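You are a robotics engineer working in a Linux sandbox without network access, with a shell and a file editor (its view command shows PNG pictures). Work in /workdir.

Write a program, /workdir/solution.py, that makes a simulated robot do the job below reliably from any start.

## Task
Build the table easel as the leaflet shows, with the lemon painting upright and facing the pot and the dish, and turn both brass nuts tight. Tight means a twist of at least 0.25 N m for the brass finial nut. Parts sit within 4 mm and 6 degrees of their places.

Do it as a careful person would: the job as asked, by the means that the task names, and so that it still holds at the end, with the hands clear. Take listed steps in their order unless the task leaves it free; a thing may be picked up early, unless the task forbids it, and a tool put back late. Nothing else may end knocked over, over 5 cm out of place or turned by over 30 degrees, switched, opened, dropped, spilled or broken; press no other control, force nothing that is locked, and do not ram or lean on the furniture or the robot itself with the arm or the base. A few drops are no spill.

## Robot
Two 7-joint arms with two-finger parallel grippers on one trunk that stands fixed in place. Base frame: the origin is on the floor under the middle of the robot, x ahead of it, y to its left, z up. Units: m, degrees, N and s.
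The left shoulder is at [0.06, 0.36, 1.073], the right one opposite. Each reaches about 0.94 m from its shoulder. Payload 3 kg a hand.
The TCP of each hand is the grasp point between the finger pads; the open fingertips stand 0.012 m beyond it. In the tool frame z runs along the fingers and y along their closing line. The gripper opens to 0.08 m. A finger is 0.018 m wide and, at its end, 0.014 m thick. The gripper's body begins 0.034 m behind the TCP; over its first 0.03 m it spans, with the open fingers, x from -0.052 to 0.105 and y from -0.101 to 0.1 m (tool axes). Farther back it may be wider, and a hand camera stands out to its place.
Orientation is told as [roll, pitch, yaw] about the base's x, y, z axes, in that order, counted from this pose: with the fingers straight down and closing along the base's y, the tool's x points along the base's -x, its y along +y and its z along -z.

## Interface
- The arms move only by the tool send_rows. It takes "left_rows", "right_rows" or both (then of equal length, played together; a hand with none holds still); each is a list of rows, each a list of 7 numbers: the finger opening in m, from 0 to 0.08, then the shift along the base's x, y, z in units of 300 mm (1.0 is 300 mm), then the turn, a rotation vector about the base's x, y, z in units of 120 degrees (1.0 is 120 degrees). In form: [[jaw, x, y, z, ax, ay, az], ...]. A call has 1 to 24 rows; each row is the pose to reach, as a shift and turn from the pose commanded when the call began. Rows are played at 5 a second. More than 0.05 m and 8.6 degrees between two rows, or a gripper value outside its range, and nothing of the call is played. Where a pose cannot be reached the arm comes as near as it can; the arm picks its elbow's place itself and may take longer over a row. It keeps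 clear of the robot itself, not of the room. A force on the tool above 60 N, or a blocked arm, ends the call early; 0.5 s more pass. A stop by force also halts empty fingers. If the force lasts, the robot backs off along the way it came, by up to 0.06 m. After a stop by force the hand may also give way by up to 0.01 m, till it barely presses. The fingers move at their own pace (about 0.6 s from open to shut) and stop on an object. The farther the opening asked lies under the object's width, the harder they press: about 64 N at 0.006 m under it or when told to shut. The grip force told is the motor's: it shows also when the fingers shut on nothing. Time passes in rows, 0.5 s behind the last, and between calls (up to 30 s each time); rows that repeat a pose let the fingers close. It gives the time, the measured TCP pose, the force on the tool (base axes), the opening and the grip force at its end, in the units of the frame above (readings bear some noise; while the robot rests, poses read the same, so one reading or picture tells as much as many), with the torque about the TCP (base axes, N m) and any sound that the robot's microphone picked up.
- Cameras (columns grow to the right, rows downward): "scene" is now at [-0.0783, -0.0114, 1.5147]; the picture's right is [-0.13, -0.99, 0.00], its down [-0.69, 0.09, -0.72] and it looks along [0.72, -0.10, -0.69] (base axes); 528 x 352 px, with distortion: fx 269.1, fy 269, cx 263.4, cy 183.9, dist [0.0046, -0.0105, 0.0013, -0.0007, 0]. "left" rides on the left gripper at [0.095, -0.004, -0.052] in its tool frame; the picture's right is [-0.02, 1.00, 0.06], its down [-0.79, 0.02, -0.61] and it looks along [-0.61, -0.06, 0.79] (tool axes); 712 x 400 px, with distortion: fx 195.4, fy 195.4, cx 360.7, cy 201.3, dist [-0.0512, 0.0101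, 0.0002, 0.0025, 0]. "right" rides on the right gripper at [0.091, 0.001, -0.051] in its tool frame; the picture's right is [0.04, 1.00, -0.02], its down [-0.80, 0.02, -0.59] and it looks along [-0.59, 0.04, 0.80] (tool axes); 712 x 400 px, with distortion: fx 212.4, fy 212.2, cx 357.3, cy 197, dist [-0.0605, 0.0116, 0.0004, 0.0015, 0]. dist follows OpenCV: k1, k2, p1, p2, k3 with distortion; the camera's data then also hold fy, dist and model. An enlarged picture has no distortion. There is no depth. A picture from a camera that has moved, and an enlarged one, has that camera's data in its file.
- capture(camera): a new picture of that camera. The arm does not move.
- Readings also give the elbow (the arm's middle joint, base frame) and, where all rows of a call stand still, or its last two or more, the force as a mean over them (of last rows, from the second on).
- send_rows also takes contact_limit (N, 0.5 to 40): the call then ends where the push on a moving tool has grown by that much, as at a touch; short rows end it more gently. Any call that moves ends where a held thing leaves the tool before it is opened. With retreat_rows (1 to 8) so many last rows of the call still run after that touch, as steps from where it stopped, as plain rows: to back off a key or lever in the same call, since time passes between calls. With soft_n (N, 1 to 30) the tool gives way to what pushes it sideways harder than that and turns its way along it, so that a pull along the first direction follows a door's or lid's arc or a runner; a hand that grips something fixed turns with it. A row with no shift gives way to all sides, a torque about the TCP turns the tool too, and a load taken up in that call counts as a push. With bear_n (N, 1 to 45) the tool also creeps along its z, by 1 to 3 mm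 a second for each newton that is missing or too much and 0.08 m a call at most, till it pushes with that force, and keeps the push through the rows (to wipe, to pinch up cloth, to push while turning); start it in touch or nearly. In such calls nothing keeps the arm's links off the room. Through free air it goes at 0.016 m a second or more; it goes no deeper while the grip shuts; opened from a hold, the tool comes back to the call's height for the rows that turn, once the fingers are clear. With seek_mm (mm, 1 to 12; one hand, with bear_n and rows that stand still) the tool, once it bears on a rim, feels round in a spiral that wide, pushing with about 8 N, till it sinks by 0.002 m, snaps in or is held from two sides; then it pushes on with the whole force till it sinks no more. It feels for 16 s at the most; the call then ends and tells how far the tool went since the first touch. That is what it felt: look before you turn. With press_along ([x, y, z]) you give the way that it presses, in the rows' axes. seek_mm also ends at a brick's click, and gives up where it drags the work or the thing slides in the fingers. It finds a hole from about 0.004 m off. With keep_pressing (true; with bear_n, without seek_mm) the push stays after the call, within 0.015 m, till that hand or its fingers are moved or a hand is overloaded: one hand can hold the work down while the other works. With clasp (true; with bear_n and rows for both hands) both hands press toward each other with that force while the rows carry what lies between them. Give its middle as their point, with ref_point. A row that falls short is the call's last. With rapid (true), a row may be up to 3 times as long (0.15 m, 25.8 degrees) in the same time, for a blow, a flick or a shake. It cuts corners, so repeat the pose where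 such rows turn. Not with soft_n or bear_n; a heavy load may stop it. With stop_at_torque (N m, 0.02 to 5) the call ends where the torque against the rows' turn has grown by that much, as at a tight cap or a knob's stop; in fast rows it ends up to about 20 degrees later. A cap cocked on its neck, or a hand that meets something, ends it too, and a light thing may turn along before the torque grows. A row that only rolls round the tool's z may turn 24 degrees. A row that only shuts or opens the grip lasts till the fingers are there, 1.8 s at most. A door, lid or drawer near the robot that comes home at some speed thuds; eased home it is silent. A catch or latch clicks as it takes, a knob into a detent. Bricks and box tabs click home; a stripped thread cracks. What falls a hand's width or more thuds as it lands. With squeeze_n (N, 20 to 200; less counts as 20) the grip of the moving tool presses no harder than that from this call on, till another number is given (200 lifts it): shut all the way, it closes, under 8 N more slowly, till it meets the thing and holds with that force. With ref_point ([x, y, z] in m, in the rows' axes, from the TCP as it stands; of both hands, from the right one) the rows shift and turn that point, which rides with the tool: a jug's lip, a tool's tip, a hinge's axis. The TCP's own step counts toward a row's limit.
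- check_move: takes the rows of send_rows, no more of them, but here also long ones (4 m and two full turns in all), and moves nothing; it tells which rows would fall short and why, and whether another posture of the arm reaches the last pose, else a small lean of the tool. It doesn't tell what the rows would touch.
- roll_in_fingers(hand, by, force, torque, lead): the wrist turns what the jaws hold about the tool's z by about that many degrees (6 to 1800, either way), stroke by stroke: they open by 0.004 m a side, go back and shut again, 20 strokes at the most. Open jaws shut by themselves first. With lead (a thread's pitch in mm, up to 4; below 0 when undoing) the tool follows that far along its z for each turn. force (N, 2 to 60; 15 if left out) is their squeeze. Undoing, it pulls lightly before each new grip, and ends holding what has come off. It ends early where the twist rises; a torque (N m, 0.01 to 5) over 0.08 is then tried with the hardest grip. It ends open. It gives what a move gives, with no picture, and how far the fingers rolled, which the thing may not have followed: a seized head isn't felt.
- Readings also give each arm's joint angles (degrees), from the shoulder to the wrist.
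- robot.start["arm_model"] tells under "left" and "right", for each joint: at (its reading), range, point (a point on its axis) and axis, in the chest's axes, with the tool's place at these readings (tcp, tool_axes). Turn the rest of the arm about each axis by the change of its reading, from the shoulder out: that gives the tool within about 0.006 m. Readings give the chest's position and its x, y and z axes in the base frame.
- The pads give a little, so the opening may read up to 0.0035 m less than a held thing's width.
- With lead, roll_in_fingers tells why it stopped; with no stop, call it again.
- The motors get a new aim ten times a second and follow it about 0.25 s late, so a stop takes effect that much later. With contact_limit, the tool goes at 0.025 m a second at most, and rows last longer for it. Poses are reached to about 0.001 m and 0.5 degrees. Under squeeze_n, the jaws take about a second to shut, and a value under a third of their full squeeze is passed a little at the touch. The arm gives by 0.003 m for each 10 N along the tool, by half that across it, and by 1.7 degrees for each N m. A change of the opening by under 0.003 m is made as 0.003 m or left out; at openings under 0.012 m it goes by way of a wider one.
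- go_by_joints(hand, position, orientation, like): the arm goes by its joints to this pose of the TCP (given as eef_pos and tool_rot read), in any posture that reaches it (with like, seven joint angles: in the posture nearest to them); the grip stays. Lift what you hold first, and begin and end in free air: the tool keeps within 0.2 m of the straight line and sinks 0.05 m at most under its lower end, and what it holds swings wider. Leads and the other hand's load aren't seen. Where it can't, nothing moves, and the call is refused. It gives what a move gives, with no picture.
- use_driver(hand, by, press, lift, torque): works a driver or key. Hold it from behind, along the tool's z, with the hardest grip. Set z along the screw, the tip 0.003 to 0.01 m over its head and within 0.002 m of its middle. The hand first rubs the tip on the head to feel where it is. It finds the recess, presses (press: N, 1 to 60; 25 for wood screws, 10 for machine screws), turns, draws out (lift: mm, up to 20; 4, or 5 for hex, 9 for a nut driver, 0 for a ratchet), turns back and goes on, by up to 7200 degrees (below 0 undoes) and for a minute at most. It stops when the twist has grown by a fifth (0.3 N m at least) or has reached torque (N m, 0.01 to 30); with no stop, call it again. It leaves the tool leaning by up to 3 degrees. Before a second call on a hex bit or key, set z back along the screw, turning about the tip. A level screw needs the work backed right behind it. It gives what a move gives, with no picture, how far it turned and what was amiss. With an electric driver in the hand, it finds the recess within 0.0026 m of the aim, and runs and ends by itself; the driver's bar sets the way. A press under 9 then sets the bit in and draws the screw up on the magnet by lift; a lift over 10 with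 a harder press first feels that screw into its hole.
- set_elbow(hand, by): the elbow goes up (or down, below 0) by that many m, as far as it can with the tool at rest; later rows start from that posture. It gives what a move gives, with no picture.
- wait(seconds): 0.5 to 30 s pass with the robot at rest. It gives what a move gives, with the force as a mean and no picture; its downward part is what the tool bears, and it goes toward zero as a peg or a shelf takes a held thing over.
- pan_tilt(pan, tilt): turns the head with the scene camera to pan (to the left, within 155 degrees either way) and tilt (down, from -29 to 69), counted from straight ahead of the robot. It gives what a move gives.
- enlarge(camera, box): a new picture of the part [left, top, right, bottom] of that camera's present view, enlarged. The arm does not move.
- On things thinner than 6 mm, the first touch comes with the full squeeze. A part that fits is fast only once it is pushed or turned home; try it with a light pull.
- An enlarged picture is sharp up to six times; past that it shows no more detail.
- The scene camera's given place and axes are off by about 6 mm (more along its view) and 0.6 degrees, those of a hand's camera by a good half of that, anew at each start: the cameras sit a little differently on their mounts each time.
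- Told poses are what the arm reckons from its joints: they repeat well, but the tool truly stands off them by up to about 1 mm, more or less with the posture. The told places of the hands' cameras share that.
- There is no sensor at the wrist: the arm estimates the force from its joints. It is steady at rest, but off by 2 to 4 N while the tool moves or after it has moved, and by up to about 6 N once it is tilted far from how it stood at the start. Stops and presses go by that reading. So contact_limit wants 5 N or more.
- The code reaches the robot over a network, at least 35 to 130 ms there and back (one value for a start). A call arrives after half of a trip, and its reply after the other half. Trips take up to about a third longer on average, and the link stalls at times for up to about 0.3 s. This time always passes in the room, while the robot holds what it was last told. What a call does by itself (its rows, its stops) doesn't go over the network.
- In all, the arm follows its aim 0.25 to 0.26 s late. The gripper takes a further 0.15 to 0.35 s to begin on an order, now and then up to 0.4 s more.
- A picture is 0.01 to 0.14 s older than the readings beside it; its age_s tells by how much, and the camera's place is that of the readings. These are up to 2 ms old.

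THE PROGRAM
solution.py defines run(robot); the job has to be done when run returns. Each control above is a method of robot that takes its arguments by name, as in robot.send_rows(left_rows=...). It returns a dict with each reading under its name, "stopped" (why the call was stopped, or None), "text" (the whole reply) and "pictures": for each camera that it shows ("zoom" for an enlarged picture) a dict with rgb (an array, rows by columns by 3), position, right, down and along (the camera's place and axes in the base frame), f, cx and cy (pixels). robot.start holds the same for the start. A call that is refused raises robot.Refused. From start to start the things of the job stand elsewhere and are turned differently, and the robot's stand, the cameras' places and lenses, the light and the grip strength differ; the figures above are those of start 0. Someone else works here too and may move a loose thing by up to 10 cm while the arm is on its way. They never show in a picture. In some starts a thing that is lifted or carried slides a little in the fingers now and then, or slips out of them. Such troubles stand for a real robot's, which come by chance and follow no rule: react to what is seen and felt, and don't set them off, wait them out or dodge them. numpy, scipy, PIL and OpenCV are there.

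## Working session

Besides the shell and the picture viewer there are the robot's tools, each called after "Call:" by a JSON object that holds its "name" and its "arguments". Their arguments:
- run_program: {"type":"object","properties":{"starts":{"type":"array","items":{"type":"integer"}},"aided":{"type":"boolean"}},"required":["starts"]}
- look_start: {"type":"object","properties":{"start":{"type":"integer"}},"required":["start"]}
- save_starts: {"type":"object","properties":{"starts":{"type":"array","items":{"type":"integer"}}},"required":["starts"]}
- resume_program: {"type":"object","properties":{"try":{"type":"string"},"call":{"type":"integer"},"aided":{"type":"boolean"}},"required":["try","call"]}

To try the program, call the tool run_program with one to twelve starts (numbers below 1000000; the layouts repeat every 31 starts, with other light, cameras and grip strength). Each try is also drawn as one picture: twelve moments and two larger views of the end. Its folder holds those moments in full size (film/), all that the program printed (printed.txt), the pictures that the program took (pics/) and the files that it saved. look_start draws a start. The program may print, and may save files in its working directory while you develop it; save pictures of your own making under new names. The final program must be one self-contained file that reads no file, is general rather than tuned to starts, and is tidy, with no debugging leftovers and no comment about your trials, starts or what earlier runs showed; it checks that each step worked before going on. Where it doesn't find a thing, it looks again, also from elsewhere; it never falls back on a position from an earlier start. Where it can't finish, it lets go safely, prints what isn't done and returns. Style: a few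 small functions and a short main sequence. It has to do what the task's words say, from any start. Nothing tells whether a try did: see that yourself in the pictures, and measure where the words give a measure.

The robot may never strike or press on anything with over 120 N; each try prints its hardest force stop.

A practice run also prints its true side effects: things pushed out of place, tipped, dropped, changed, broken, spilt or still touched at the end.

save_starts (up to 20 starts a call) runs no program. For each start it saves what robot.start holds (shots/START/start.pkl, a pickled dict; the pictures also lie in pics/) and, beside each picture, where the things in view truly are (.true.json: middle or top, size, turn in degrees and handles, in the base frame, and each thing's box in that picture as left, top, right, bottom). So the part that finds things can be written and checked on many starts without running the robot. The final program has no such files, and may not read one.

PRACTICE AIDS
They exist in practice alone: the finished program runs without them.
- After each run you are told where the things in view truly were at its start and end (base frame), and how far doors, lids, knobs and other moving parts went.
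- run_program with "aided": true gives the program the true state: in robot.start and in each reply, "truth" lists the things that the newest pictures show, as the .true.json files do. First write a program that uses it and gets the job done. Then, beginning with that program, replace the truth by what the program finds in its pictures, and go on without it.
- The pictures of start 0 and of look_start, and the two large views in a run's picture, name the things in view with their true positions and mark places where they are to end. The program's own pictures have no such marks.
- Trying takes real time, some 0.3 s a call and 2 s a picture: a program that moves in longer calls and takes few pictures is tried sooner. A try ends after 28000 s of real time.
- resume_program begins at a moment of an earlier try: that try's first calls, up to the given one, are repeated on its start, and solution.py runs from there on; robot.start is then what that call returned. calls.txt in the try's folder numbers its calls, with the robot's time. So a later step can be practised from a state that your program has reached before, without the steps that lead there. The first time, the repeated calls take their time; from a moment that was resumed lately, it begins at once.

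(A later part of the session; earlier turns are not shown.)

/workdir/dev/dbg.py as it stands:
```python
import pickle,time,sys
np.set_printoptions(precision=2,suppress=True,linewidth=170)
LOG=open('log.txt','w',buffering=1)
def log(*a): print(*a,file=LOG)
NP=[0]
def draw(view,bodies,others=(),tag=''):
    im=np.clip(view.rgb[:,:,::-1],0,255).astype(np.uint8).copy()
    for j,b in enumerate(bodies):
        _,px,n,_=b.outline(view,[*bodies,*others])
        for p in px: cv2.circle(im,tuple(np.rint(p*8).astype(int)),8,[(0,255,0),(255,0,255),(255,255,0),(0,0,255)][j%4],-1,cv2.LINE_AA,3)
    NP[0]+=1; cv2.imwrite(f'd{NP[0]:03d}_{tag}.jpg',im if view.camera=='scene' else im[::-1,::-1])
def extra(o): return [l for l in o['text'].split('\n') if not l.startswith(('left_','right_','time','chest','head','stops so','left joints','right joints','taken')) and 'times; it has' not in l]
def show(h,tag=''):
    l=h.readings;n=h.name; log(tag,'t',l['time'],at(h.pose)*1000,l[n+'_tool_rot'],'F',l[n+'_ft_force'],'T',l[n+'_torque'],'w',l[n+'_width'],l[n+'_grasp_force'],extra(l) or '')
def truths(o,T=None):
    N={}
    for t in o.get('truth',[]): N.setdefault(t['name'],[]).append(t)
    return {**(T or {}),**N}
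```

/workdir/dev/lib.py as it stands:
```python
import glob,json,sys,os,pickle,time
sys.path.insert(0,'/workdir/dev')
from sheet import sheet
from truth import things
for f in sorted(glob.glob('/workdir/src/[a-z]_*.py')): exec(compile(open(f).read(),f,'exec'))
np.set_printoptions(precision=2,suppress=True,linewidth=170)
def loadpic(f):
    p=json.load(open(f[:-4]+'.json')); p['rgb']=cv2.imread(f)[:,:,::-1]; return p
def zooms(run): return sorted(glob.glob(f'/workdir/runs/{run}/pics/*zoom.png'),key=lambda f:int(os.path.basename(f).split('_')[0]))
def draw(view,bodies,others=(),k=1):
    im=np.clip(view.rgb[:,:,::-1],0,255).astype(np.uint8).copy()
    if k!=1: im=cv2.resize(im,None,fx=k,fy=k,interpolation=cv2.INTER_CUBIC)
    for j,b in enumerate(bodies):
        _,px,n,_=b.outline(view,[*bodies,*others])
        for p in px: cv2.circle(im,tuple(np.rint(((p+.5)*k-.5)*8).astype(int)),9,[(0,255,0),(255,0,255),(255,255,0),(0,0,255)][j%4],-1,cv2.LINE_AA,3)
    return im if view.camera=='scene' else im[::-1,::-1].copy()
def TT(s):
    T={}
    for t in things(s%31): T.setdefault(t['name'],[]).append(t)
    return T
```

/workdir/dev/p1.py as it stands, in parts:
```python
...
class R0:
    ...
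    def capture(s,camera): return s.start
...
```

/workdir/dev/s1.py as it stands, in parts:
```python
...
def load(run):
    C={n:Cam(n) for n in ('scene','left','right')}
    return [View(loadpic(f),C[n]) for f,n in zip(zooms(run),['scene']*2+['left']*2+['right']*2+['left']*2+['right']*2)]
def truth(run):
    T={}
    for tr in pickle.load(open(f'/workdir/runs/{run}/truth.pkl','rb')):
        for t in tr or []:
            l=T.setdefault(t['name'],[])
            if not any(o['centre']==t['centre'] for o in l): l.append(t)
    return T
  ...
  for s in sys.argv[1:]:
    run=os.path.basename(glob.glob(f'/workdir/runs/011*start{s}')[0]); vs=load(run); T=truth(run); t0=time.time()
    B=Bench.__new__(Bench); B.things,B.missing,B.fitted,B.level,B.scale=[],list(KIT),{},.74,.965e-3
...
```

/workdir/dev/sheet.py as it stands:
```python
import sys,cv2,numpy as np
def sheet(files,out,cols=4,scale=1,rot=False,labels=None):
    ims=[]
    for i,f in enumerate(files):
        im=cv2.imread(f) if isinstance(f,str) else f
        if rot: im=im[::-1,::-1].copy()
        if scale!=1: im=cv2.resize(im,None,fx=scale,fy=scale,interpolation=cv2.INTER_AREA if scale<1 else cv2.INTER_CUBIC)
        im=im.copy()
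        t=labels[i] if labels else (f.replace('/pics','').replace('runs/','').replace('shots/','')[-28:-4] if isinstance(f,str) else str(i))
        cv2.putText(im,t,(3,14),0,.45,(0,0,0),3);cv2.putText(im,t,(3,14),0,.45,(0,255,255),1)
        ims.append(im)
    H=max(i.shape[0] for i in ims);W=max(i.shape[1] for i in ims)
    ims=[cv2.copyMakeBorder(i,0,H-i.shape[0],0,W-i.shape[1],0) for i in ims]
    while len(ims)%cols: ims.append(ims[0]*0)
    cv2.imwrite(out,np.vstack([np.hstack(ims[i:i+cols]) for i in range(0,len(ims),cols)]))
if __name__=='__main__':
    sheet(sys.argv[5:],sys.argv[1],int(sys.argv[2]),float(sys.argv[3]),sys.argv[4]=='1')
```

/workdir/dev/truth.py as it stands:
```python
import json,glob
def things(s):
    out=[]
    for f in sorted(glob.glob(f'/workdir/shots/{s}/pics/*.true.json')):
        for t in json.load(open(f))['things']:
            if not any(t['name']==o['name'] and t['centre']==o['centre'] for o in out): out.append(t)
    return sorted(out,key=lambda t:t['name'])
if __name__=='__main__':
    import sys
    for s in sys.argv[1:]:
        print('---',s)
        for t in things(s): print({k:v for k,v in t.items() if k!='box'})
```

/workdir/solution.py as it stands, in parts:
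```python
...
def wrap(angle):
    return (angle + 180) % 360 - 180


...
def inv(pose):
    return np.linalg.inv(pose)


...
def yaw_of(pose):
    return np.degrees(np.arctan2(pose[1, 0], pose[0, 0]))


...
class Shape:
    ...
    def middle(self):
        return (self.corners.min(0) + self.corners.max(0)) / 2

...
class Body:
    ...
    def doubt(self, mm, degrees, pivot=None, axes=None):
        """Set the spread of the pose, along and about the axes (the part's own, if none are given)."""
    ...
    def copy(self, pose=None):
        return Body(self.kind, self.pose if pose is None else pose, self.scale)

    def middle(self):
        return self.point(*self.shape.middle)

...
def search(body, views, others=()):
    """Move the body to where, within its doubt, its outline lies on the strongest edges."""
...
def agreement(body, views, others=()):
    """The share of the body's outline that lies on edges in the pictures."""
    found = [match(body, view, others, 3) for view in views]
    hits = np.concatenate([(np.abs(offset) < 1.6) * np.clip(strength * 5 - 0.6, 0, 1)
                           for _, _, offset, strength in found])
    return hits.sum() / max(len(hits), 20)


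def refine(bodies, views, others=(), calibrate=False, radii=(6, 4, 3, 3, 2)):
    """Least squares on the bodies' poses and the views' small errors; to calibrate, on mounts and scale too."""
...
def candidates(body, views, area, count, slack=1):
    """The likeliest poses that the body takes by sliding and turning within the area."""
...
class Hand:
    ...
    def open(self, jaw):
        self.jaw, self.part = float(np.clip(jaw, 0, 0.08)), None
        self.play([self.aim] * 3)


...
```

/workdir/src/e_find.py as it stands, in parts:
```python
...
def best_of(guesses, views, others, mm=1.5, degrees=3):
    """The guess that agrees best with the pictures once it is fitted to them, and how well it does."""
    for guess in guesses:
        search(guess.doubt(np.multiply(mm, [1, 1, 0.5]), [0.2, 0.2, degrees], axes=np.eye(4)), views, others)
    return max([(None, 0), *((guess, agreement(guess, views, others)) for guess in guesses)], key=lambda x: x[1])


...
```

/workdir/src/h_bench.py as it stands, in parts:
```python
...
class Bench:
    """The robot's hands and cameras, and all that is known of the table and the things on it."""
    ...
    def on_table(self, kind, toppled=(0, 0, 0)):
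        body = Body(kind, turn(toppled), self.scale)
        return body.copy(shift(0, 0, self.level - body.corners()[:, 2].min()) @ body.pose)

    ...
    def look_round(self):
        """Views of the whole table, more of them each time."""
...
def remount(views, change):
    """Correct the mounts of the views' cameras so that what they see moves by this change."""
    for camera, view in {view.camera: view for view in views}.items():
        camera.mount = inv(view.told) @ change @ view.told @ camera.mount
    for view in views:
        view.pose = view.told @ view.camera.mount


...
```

View /workdir/dev/s.png

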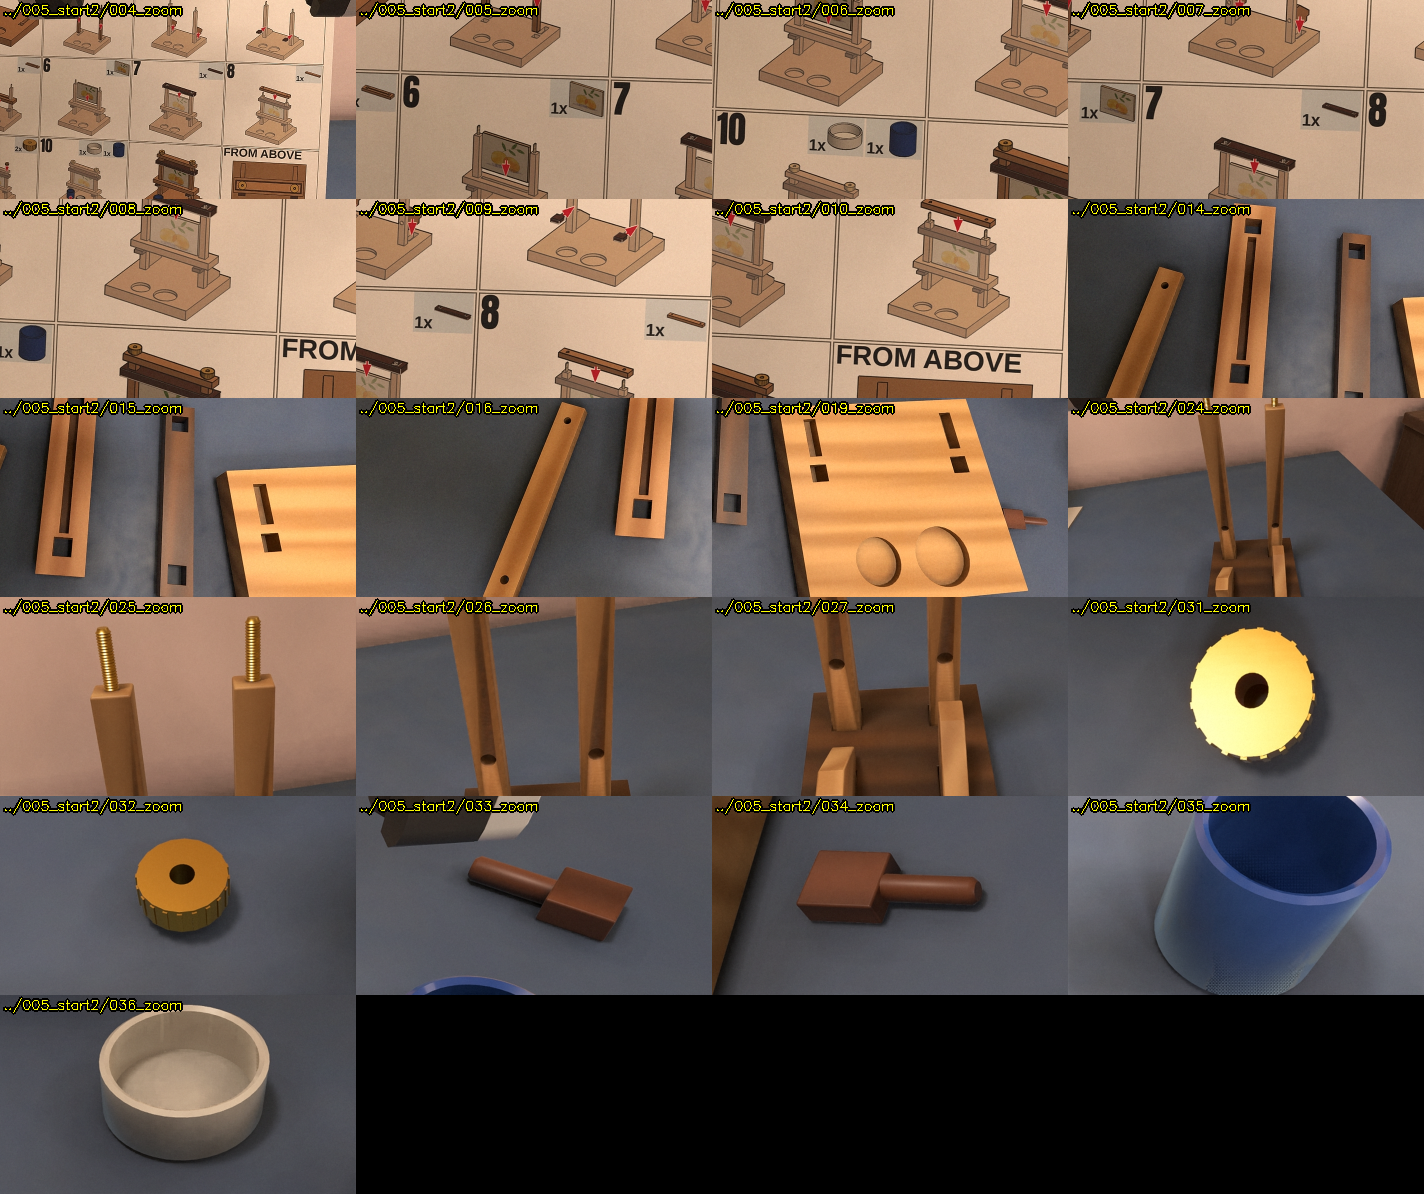

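View /workdir/dev/lay.png

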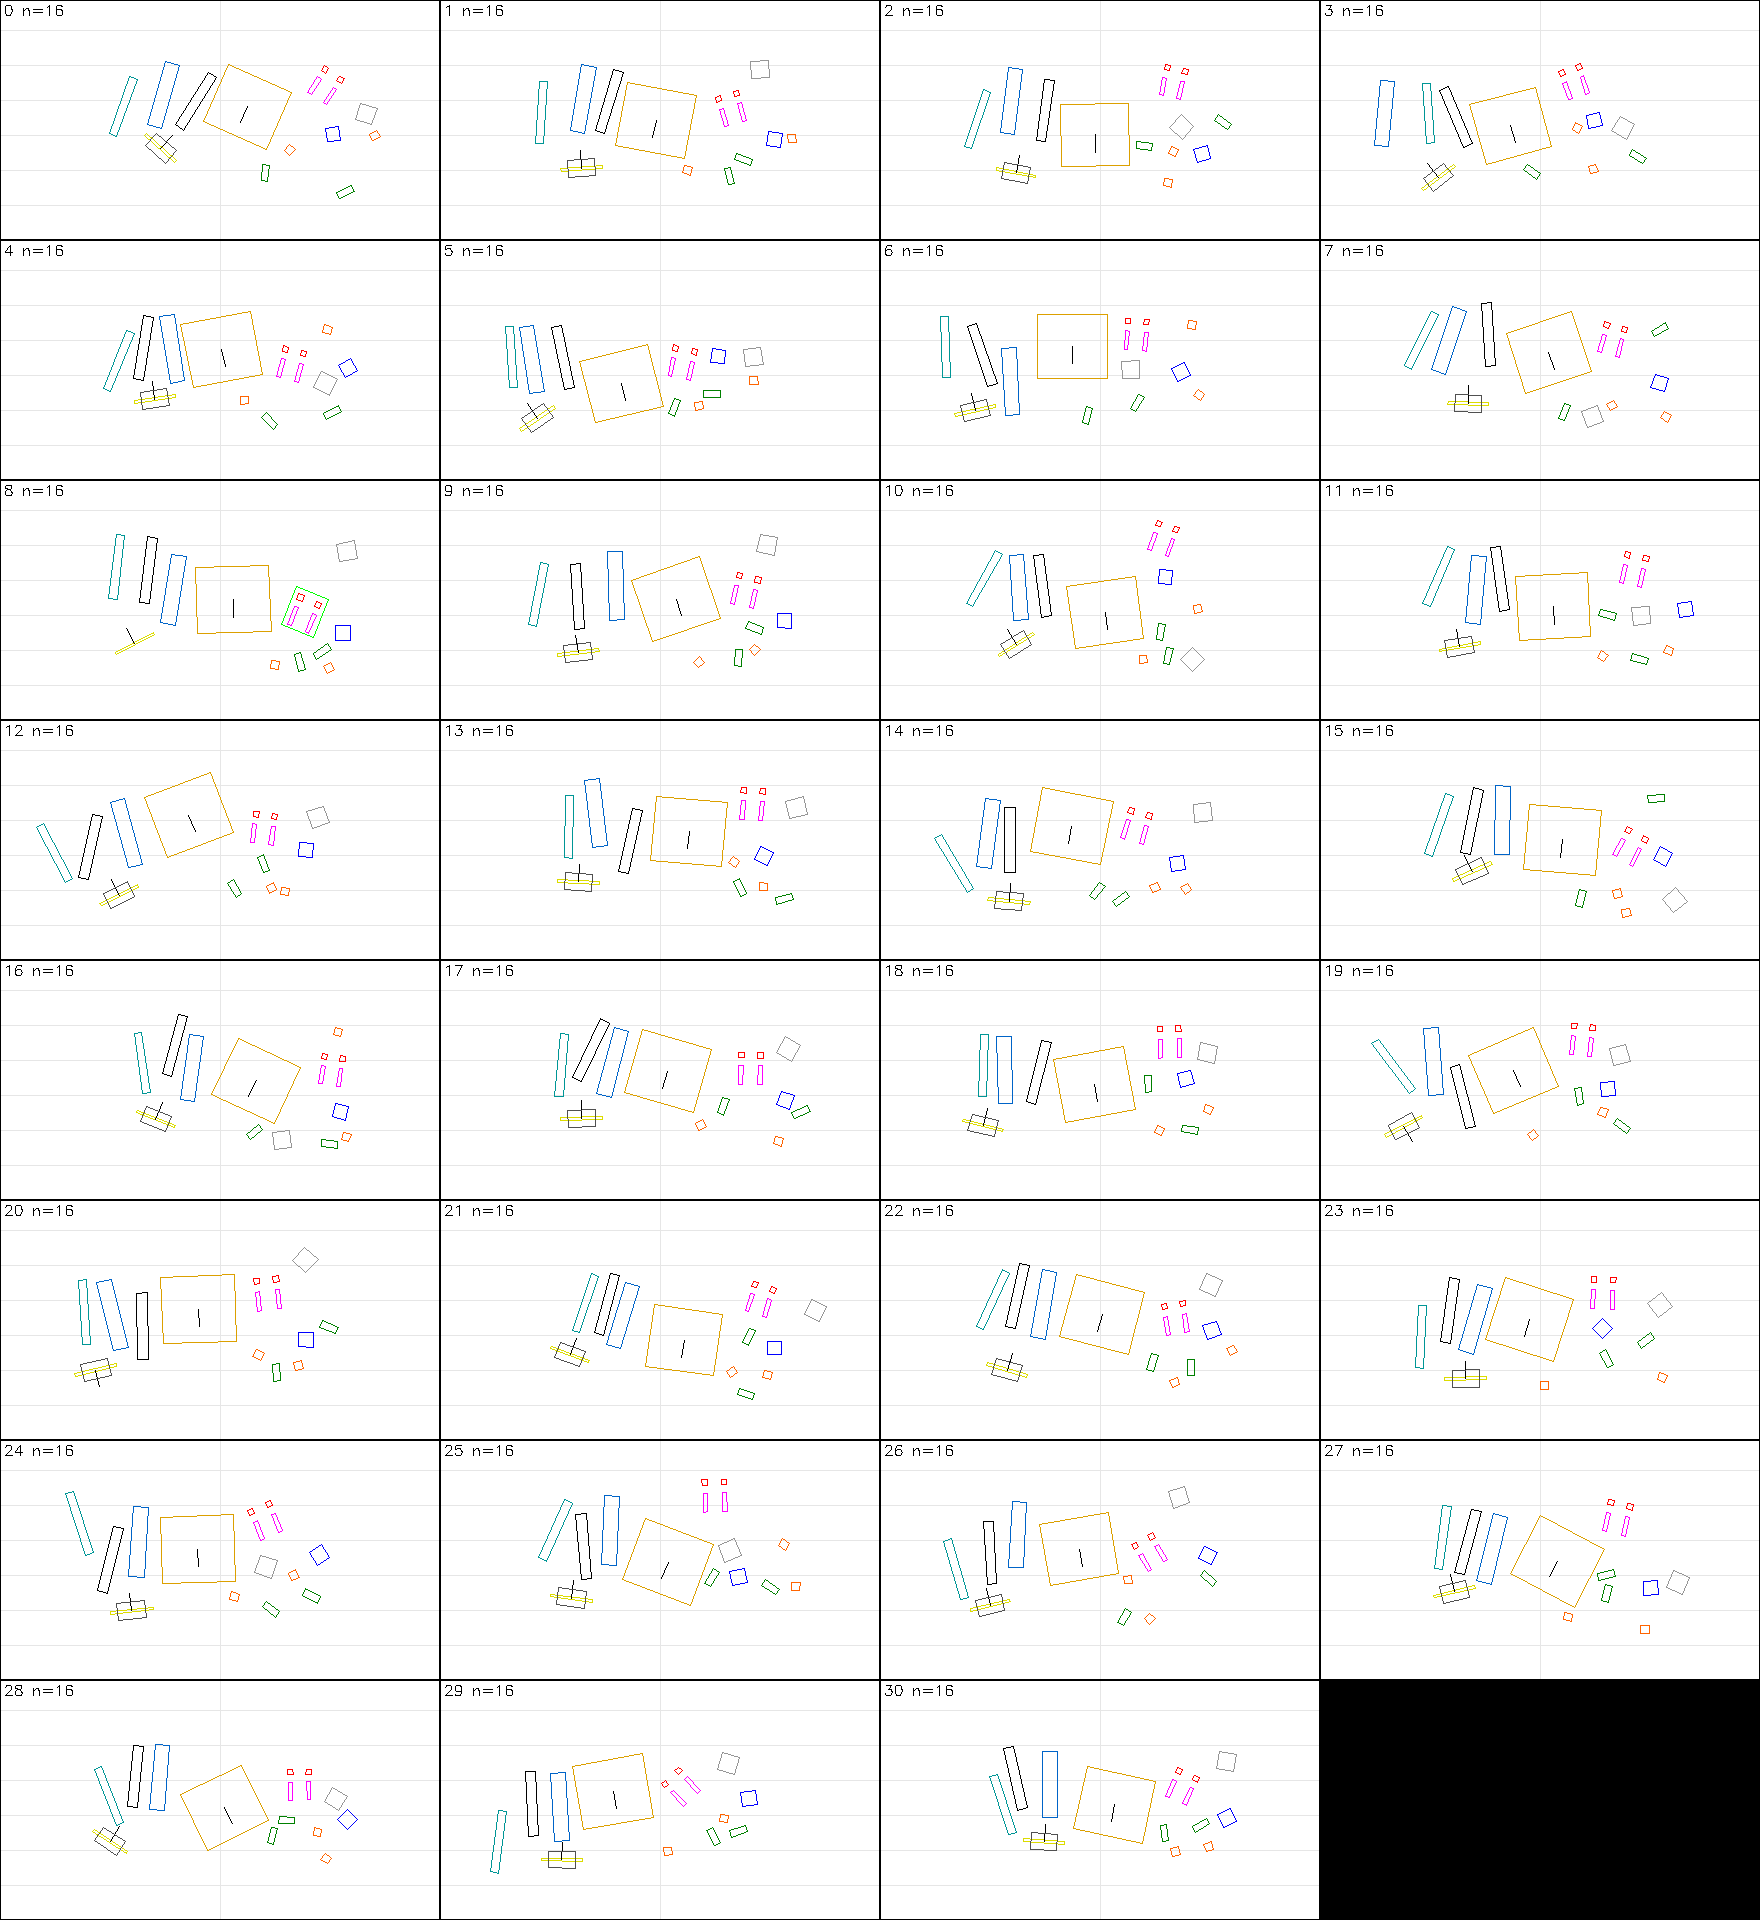

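```bash
cd /workdir && cat dev/e3.py; tail -30 runs/008_start21/log.txt | cut -c1-220
```

```text
def run(robot):
    rd=dict(robot.start); L,R=Hand(robot,'left',rd),Hand(robot,'right',rd); T=truths(robot.start)
    L.mount=moved(np.eye(4),np.array([.5e-3,.32e-3,-.84e-3,.02,-.27,-.11])); R.mount=moved(np.eye(4),np.array([-.29e-3,-1.24e-3,4.87e-3,.08,-.18,.13]))
    sc=.9323e-3; base=Body('base',upright_at([.68426,-.06858,.76282],-97.72),sc); table=.76282-26*sc
    L.move(tool_pose([.4,.28,1.1])); R.move(tool_pose([.7,-.15,1.0]),rest=2)
    p0=R.aim
    for ax,st in ((0,.2e-3),(1,.2e-3),(2,.2e-3),(4,.1)):
        out=[]
        for k in (1,2,3,4,5,6,7,8,7,6,5,4,3,2,1,0):
            d=np.zeros(6); d[ax]=k*st; R.move(moved(p0,d)); out.append(step_to(p0,R.pose)*[1e3,1e3,1e3,1,1,1])
        log('axis',ax); log(np.array(out).T[[0,2,4] if ax!=1 else [1,3]])
    t=T['easel upright'][1]; up=Body('upright',upright_at([*t['centre'][:2],table+5*sc],t['yaw']),sc)
    hd=t['yaw']-90
    R.move(tool_pose(up.point(0,60,260),hd),rest=2); v=R.look(up.corners()); search(up.doubt(1,1),[v]); refine([up],[v]); draw(v,[up],tag='up'); log(at(up.pose)*1000,yaw_of(up.pose),tilt_of(up.pose))
    hd=yaw_of(up.pose)-90
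    R.jaw=.035; R.move(tool_pose(up.point(0,0,250),hd)); R.move(tool_pose(up.point(0,0,186),hd),8); show(R,'at'); R.open(0); show(R,'shut')
    for dz in (1,1,2,4,8,20,40): R.move(shift(0,0,dz*MM)@R.aim,5,rest=2); show(R,'lift')
    grip=inv(tool_pose(up.point(0,0,186),hd))@up.pose
    goal=base.frame(75,25,6)@turn(Z*180)
    R.move(shift(0,0,.05)@goal@inv(grip)); R.move(goal@inv(grip),10,rest=2)
    for i in range(3):
        up.pose=R.pose@grip; v=R.look([up.point(),up.point(0,0,80),base.point(75,25,0)],.025); v2=R.look(up.corners())
        refine([up.doubt(1,1,up.point(0,0,186)),base.doubt(1,[.01,.01,.3])],[v,v2]); draw(v,[up,base],tag='held');draw(v2,[up,base],tag='held')
        log('grip change',step_to(R.pose@grip,up.pose)*[1e3,1e3,1e3,1,1,1]); grip=inv(R.pose)@up.pose
        goal=base.frame(75,25,4-i)@turn(Z*180); e=step_to(up.pose,goal); log('err',e*[1e3,1e3,1e3,1,1,1])
        if i: e[3:]=0
        R.move(moved(R.aim,e,at(up.pose)),rest=1)
    for i in range(14):
        R.move(shift(0,0,-2*MM)@R.aim,1,rest=2); log(base.local(at(R.pose@grip)),end=' ') if 0 else show(R,str(base.local(at(R.pose@grip))))
        if R.force[2]>40: break
    R.open(.035); show(R,'open'); up.pose=R.pose@grip
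    R.move(shift(0,0,.06)@R.aim); R.move(shift(-.08,0,0)@R.aim,rest=2); v=R.look(np.vstack([up.corners(),base.corners()])); draw(v,[up,base],tag='in')
    o=robot.capture(camera='right'); log([t for t in o['truth'] if 'upr' in t['name'] or 'base' in t['name']])
    R.jaw=0; R.move(tool_pose(base.point(0,-125,60))); R.move(tool_pose(base.point(0,-112,0)),10)
    for y in range(-108,-90,2): R.move(tool_pose(base.point(0,y,0)),1,rest=2); show(R,'push')
    R.move(tool_pose(base.point(0,-125,0))); R.move(tool_pose(base.point(0,-125,160)))
err [ 2.08 -0.89 -3.44 -0.12 -0.48  0.21]
grip change [-0.88  0.42 -0.26  0.2   0.52 -0.05]
err [-0.05 -1.28 -0.1  -0.25 -0.51  0.16]
grip change [ 0.28  0.1  -0.41  0.03  0.07 -0.07]
err [ 0.1   0.12 -0.54 -0.28 -0.58  0.24]
[75.25 24.92 -0.31] t 83.9 [ 698.5 -142.6  935.6] [0.2, 0.0, -7.7] F [-1.4, 2.3, -0.4] T [-0.06, -0.14, 0.18] w 0.0148 53.4 
[75.61 24.64 -2.14] t 85.5 [ 698.2 -142.9  933.9] [0.2, 0.0, -7.7] F [-0.8, 2.0, 0.0] T [-0.1, -0.14, 0.14] w 0.0148 54.2 
[75.37 24.83 -4.71] t 87.0 [ 698.4 -142.7  931.5] [0.2, 0.0, -7.7] F [0.2, 2.4, -0.6] T [-0.12, -0.24, 0.19] w 0.0148 54.2 
[75.25 24.92 -6.32] t 88.6 [ 698.5 -142.6  930. ] [0.2, 0.0, -7.7] F [0.6, 1.8, -0.3] T [-0.06, -0.3, 0.19] w 0.0148 53.9 
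[75.7  24.76 -9.21] t 90.2 [ 698.3 -143.   927.3] [0.2, 0.0, -7.7] F [1.7, 0.4, 1.0] T [-0.14, 0.08, 0.11] w 0.0148 53.9 
[ 75.23  25.03 -10.61] t 91.7 [ 698.6 -142.6  926. ] [0.2, 0.0, -7.7] F [-0.3, 0.4, 0.8] T [-0.02, -0.12, 0.1] w 0.0148 53.2 
[ 75.55  25.07 -12.97] t 93.3 [ 698.6 -142.9  923.8] [0.2, 0.0, -7.7] F [-0.6, 0.0, 0.7] T [0.06, -0.28, 0.18] w 0.0148 53.6 
[ 75.56  24.96 -14.68] t 94.9 [ 698.5 -142.9  922.2] [0.2, 0.0, -7.7] F [-1.8, 0.6, 0.7] T [-0.01, -0.42, 0.06] w 0.0148 53.7 
[ 75.25  24.92 -17.15] t 96.4 [ 698.5 -142.6  919.9] [0.2, 0.0, -7.7] F [-1.5, 1.2, 0.2] T [-0.01, -0.33, 0.13] w 0.0148 54.0 
[ 75.44  25.06 -18.98] t 98.0 [ 698.6 -142.8  918.2] [0.2, 0.0, -7.7] F [-0.9, 1.3, 0.6] T [0.04, -0.32, 0.19] w 0.0148 53.7 
[ 75.32  25.15 -19.62] t 99.6 [ 698.7 -142.7  917.6] [0.2, 0.0, -7.7] F [-0.7, 1.6, 3.1] T [0.11, -0.27, 0.17] w 0.0148 54.2 
[ 74.99  25.21 -19.62] t 101.1 [ 698.8 -142.4  917.6] [0.2, 0.0, -7.7] F [-1.4, 1.1, 6.9] T [-0.09, -0.18, 0.17] w 0.0148 53.2 
[ 75.16  25.23 -19.62] t 102.7 [ 699.1 -142.6  917.6] [0.2, 0.1, -7.7] F [-2.1, 1.6, 10.2] T [0.03, -0.01, 0.21] w 0.0148 53.5 
[ 75.05  25.54 -19.62] t 104.3 [ 699.1 -142.5  917.6] [0.2, 0.0, -7.7] F [-2.2, 0.3, 13.9] T [-0.03, 0.11, 0.14] w 0.0148 53.7 
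open t 106.7 [ 699.1 -142.5  917.6] [0.2, 0.0, -7.7] F [-0.3, 0.2, 0.9] T [0.02, -0.2, 0.14] w 0.0348 0.0 
[{'name': 'easel base', 'centre': [0.685, -0.069, 0.751], 'size': [0.196, 0.177, 0.024], 'yaw': -98.0, 'tilt': 0, 'foot_top_z': [0.739, 0.763]}, {'name': 'easel upright', 'centre': [0.844, -0.272, 0.845], 'size': [0.015,
push t 115.5 [583.9 -55.1 762.1] [-0.1, 0.0, 0.2] F [-1.7, -0.2, -1.9] T [-0.04, -0.37, 0.24] w 0.0 41.1 
push t 116.8 [586.1 -55.2 762.4] [-0.1, 0.0, 0.2] F [-3.0, -1.1, -1.9] T [0.17, -0.27, 0.13] w 0.0 41.2 
push t 118.2 [587.5 -54.9 762.6] [-0.2, 0.1, 0.2] F [-5.5, -0.6, -1.3] T [0.2, -0.31, 0.17] w 0.0 41.5 
push t 119.6 [589.4 -56.2 762.8] [-0.1, 0.1, 0.2] F [-3.8, 0.0, -1.0] T [0.09, -0.26, 0.12] w 0.0 41.9 
push t 120.9 [591.2 -56.2 762.8] [-0.2, 0.1, 0.2] F [-3.3, 0.8, -0.3] T [0.01, -0.26, 0.1] w 0.0 41.2 
push t 122.3 [593.4 -56.5 763.1] [-0.1, 0.0, 0.2] F [-3.4, 0.2, -0.4] T [0.1, -0.42, 0.0] w 0.0 40.9 
push t 123.7 [595.1 -56.2 762.8] [-0.2, 0.0, 0.2] F [-3.6, 0.6, 1.2] T [-0.07, -0.28, 0.13] w 0.0 41.2 
push t 125.0 [596.7 -56.3 762.9] [-0.2, 0.1, 0.2] F [-3.0, 0.5, 0.2] T [0.06, -0.16, 0.22] w 0.0 41.7 
push t 126.4 [598.3 -56.3 763.1] [-0.2, 0.1, 0.2] F [-3.2, 0.2, 0.6] T [0.09, -0.11, 0.09] w 0.0 41.4 
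```

```bash
cd /workdir && sed -i "s/view.camera=='scene'/view.camera.name=='scene'/" dev/lib.py dev/dbg.py && cat > dev/e8.py <<'EOF'
def run(robot):
    TR=[]; en=robot.enlarge
    class R:
        start=robot.start
        def __getattr__(s,n): return getattr(robot,n)
        def enlarge(s,**k):
            o=en(**k); TR.append(o.get('truth')); return o
    B=Bench(R())
    for views in B.look_round(): pass
    TR.append(robot.capture(camera='scene').get('truth'))
    pickle.dump(TR,open('truth.pkl','wb'))
    pickle.dump([[(b.kind,b.pose) for b in v.blinds] for v in views],open('blinds.pkl','wb'))
EOF
cat src/[a-z]_*.py dev/dbg.py dev/e8.py > solution.py; which git
cat > dev/s2.py <<'EOF'
from s1 import *
for s in sys.argv[1:]:
    run=os.path.basename(glob.glob(f'/workdir/runs/011*start{s}')[0]); views=load(run); T=truth(run); t=T['easel base'][0]
    B=Bench.__new__(Bench); B.things,B.missing,B.fitted,B.level,B.scale=[],list(KIT),{},.74,.965e-3
    def rep(tag,b,vs): print(s,tag,(b.middle()-t['centre'])*1000,round(wrap(yaw_of(b.pose)-t['yaw']),1),round(b.scale*210/t['size'][0],3),[round(agreement(b,[v]),2) for v in vs])
    from_head, from_hands = views[:2], views[2:]
    model = B.on_table('base'); C=[model.copy(pose) for pose in candidates(model, from_head, AREA, 4, 3)]
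    for c in C: rep('cand',c,from_head)
    base, _ = best_of(C, from_hands, (), 16, 2); rep('best',base,from_hands)
    refine([base.doubt(5, [0.05, 0.05, 2])], from_hands, (), True, (10, 8, 6, 4, 3, 2)); rep('ref',base,from_hands)
    seeming = base.copy().doubt([10, 10, 5], [0.3, 0.3, 0.6])
    search(seeming, from_head); rep('seem',seeming,from_head)
    remount(from_head, base.pose @ inv(seeming.pose))
    refine([base], views, (), True); rep('end',base,views)
EOF
cd dev; python s2.py 97 103
```

```text
97 cand [-3.   -1.   -0.45] -2.5 1.003 [np.float32(0.75), np.float32(0.78)]
97 cand [221.    29.    -0.45] -104.7 1.003 [np.float32(0.41), np.float32(0.5)]
97 cand [213.    49.    -0.45] -97.7 1.003 [np.float32(0.5), np.float32(0.45)]
97 cand [11.   11.   -0.45] 89.6 1.003 [np.float32(0.29), np.float32(0.28)]
97 best [-1.41 -5.25 -8.95] -1.0 1.003 [np.float32(0.93), np.float32(0.92), np.float32(0.55), np.float32(0.59), np.float32(0.44), np.float32(0.45), np.float32(0.19), np.float32(0.26)]
97 ref [ 0.96 -2.64 -8.97] -0.9 1.014 [np.float32(0.96), np.float32(0.94), np.float32(0.56), np.float32(0.57), np.float32(0.93), np.float32(0.95), np.float32(0.3), np.float32(0.27)]
97 seem [  8.38  -1.9  -11.61] -0.9 1.014 [np.float32(0.93), np.float32(0.95)]
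97 end [ 1.58 -2.67 -8.77] -0.8 1.016 [np.float32(0.93), np.float32(0.95), np.float32(0.96), np.float32(0.94), np.float32(0.56), np.float32(0.56), np.float32(0.93), np.float32(0.95), np.float32(0.29), np.float32(0.25)]
103 cand [-13.    -1.     8.55] 0.5 1.029 [np.float32(0.4), np.float32(0.48)]
103 cand [291.    99.     8.55] -17.1 1.029 [np.float32(0.33), np.float32(0.39)]
103 cand [ -1.   -13.     8.55] 89.1 1.029 [np.float32(0.22), np.float32(0.28)]
103 cand [263.    87.     8.55] -98.2 1.029 [np.float32(0.38), np.float32(0.46)]
103 best [1.38 4.28 0.6 ] 0.3 1.029 [np.float32(0.33), np.float32(0.34), np.float32(0.67), np.float32(0.7), np.float32(0.79), np.float32(0.5), np.float32(0.72), np.float32(0.79)]
103 ref [ 2.52  2.46 -0.72] -0.2 1.014 [np.float32(0.48), np.float32(0.51), np.float32(0.99), np.float32(0.97), np.float32(0.92), np.float32(0.98), np.float32(0.99), np.float32(0.95)]
103 seem [  8.47  -1.63 -13.02] 0.0 1.014 [np.float32(0.98), np.float32(0.97)]
103 end [ 2.58  2.38 -0.03] -0.2 1.013 [np.float32(0.97), np.float32(0.98), np.float32(0.48), np.float32(0.51), np.float32(0.99), np.float32(0.97), np.float32(0.92), np.float32(0.98), np.float32(0.99), np.float32(0.94)]which: no git in (/usr/local/sbin:/usr/local/bin:/usr/sbin:/usr/bin:/sbin:/bin)
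```

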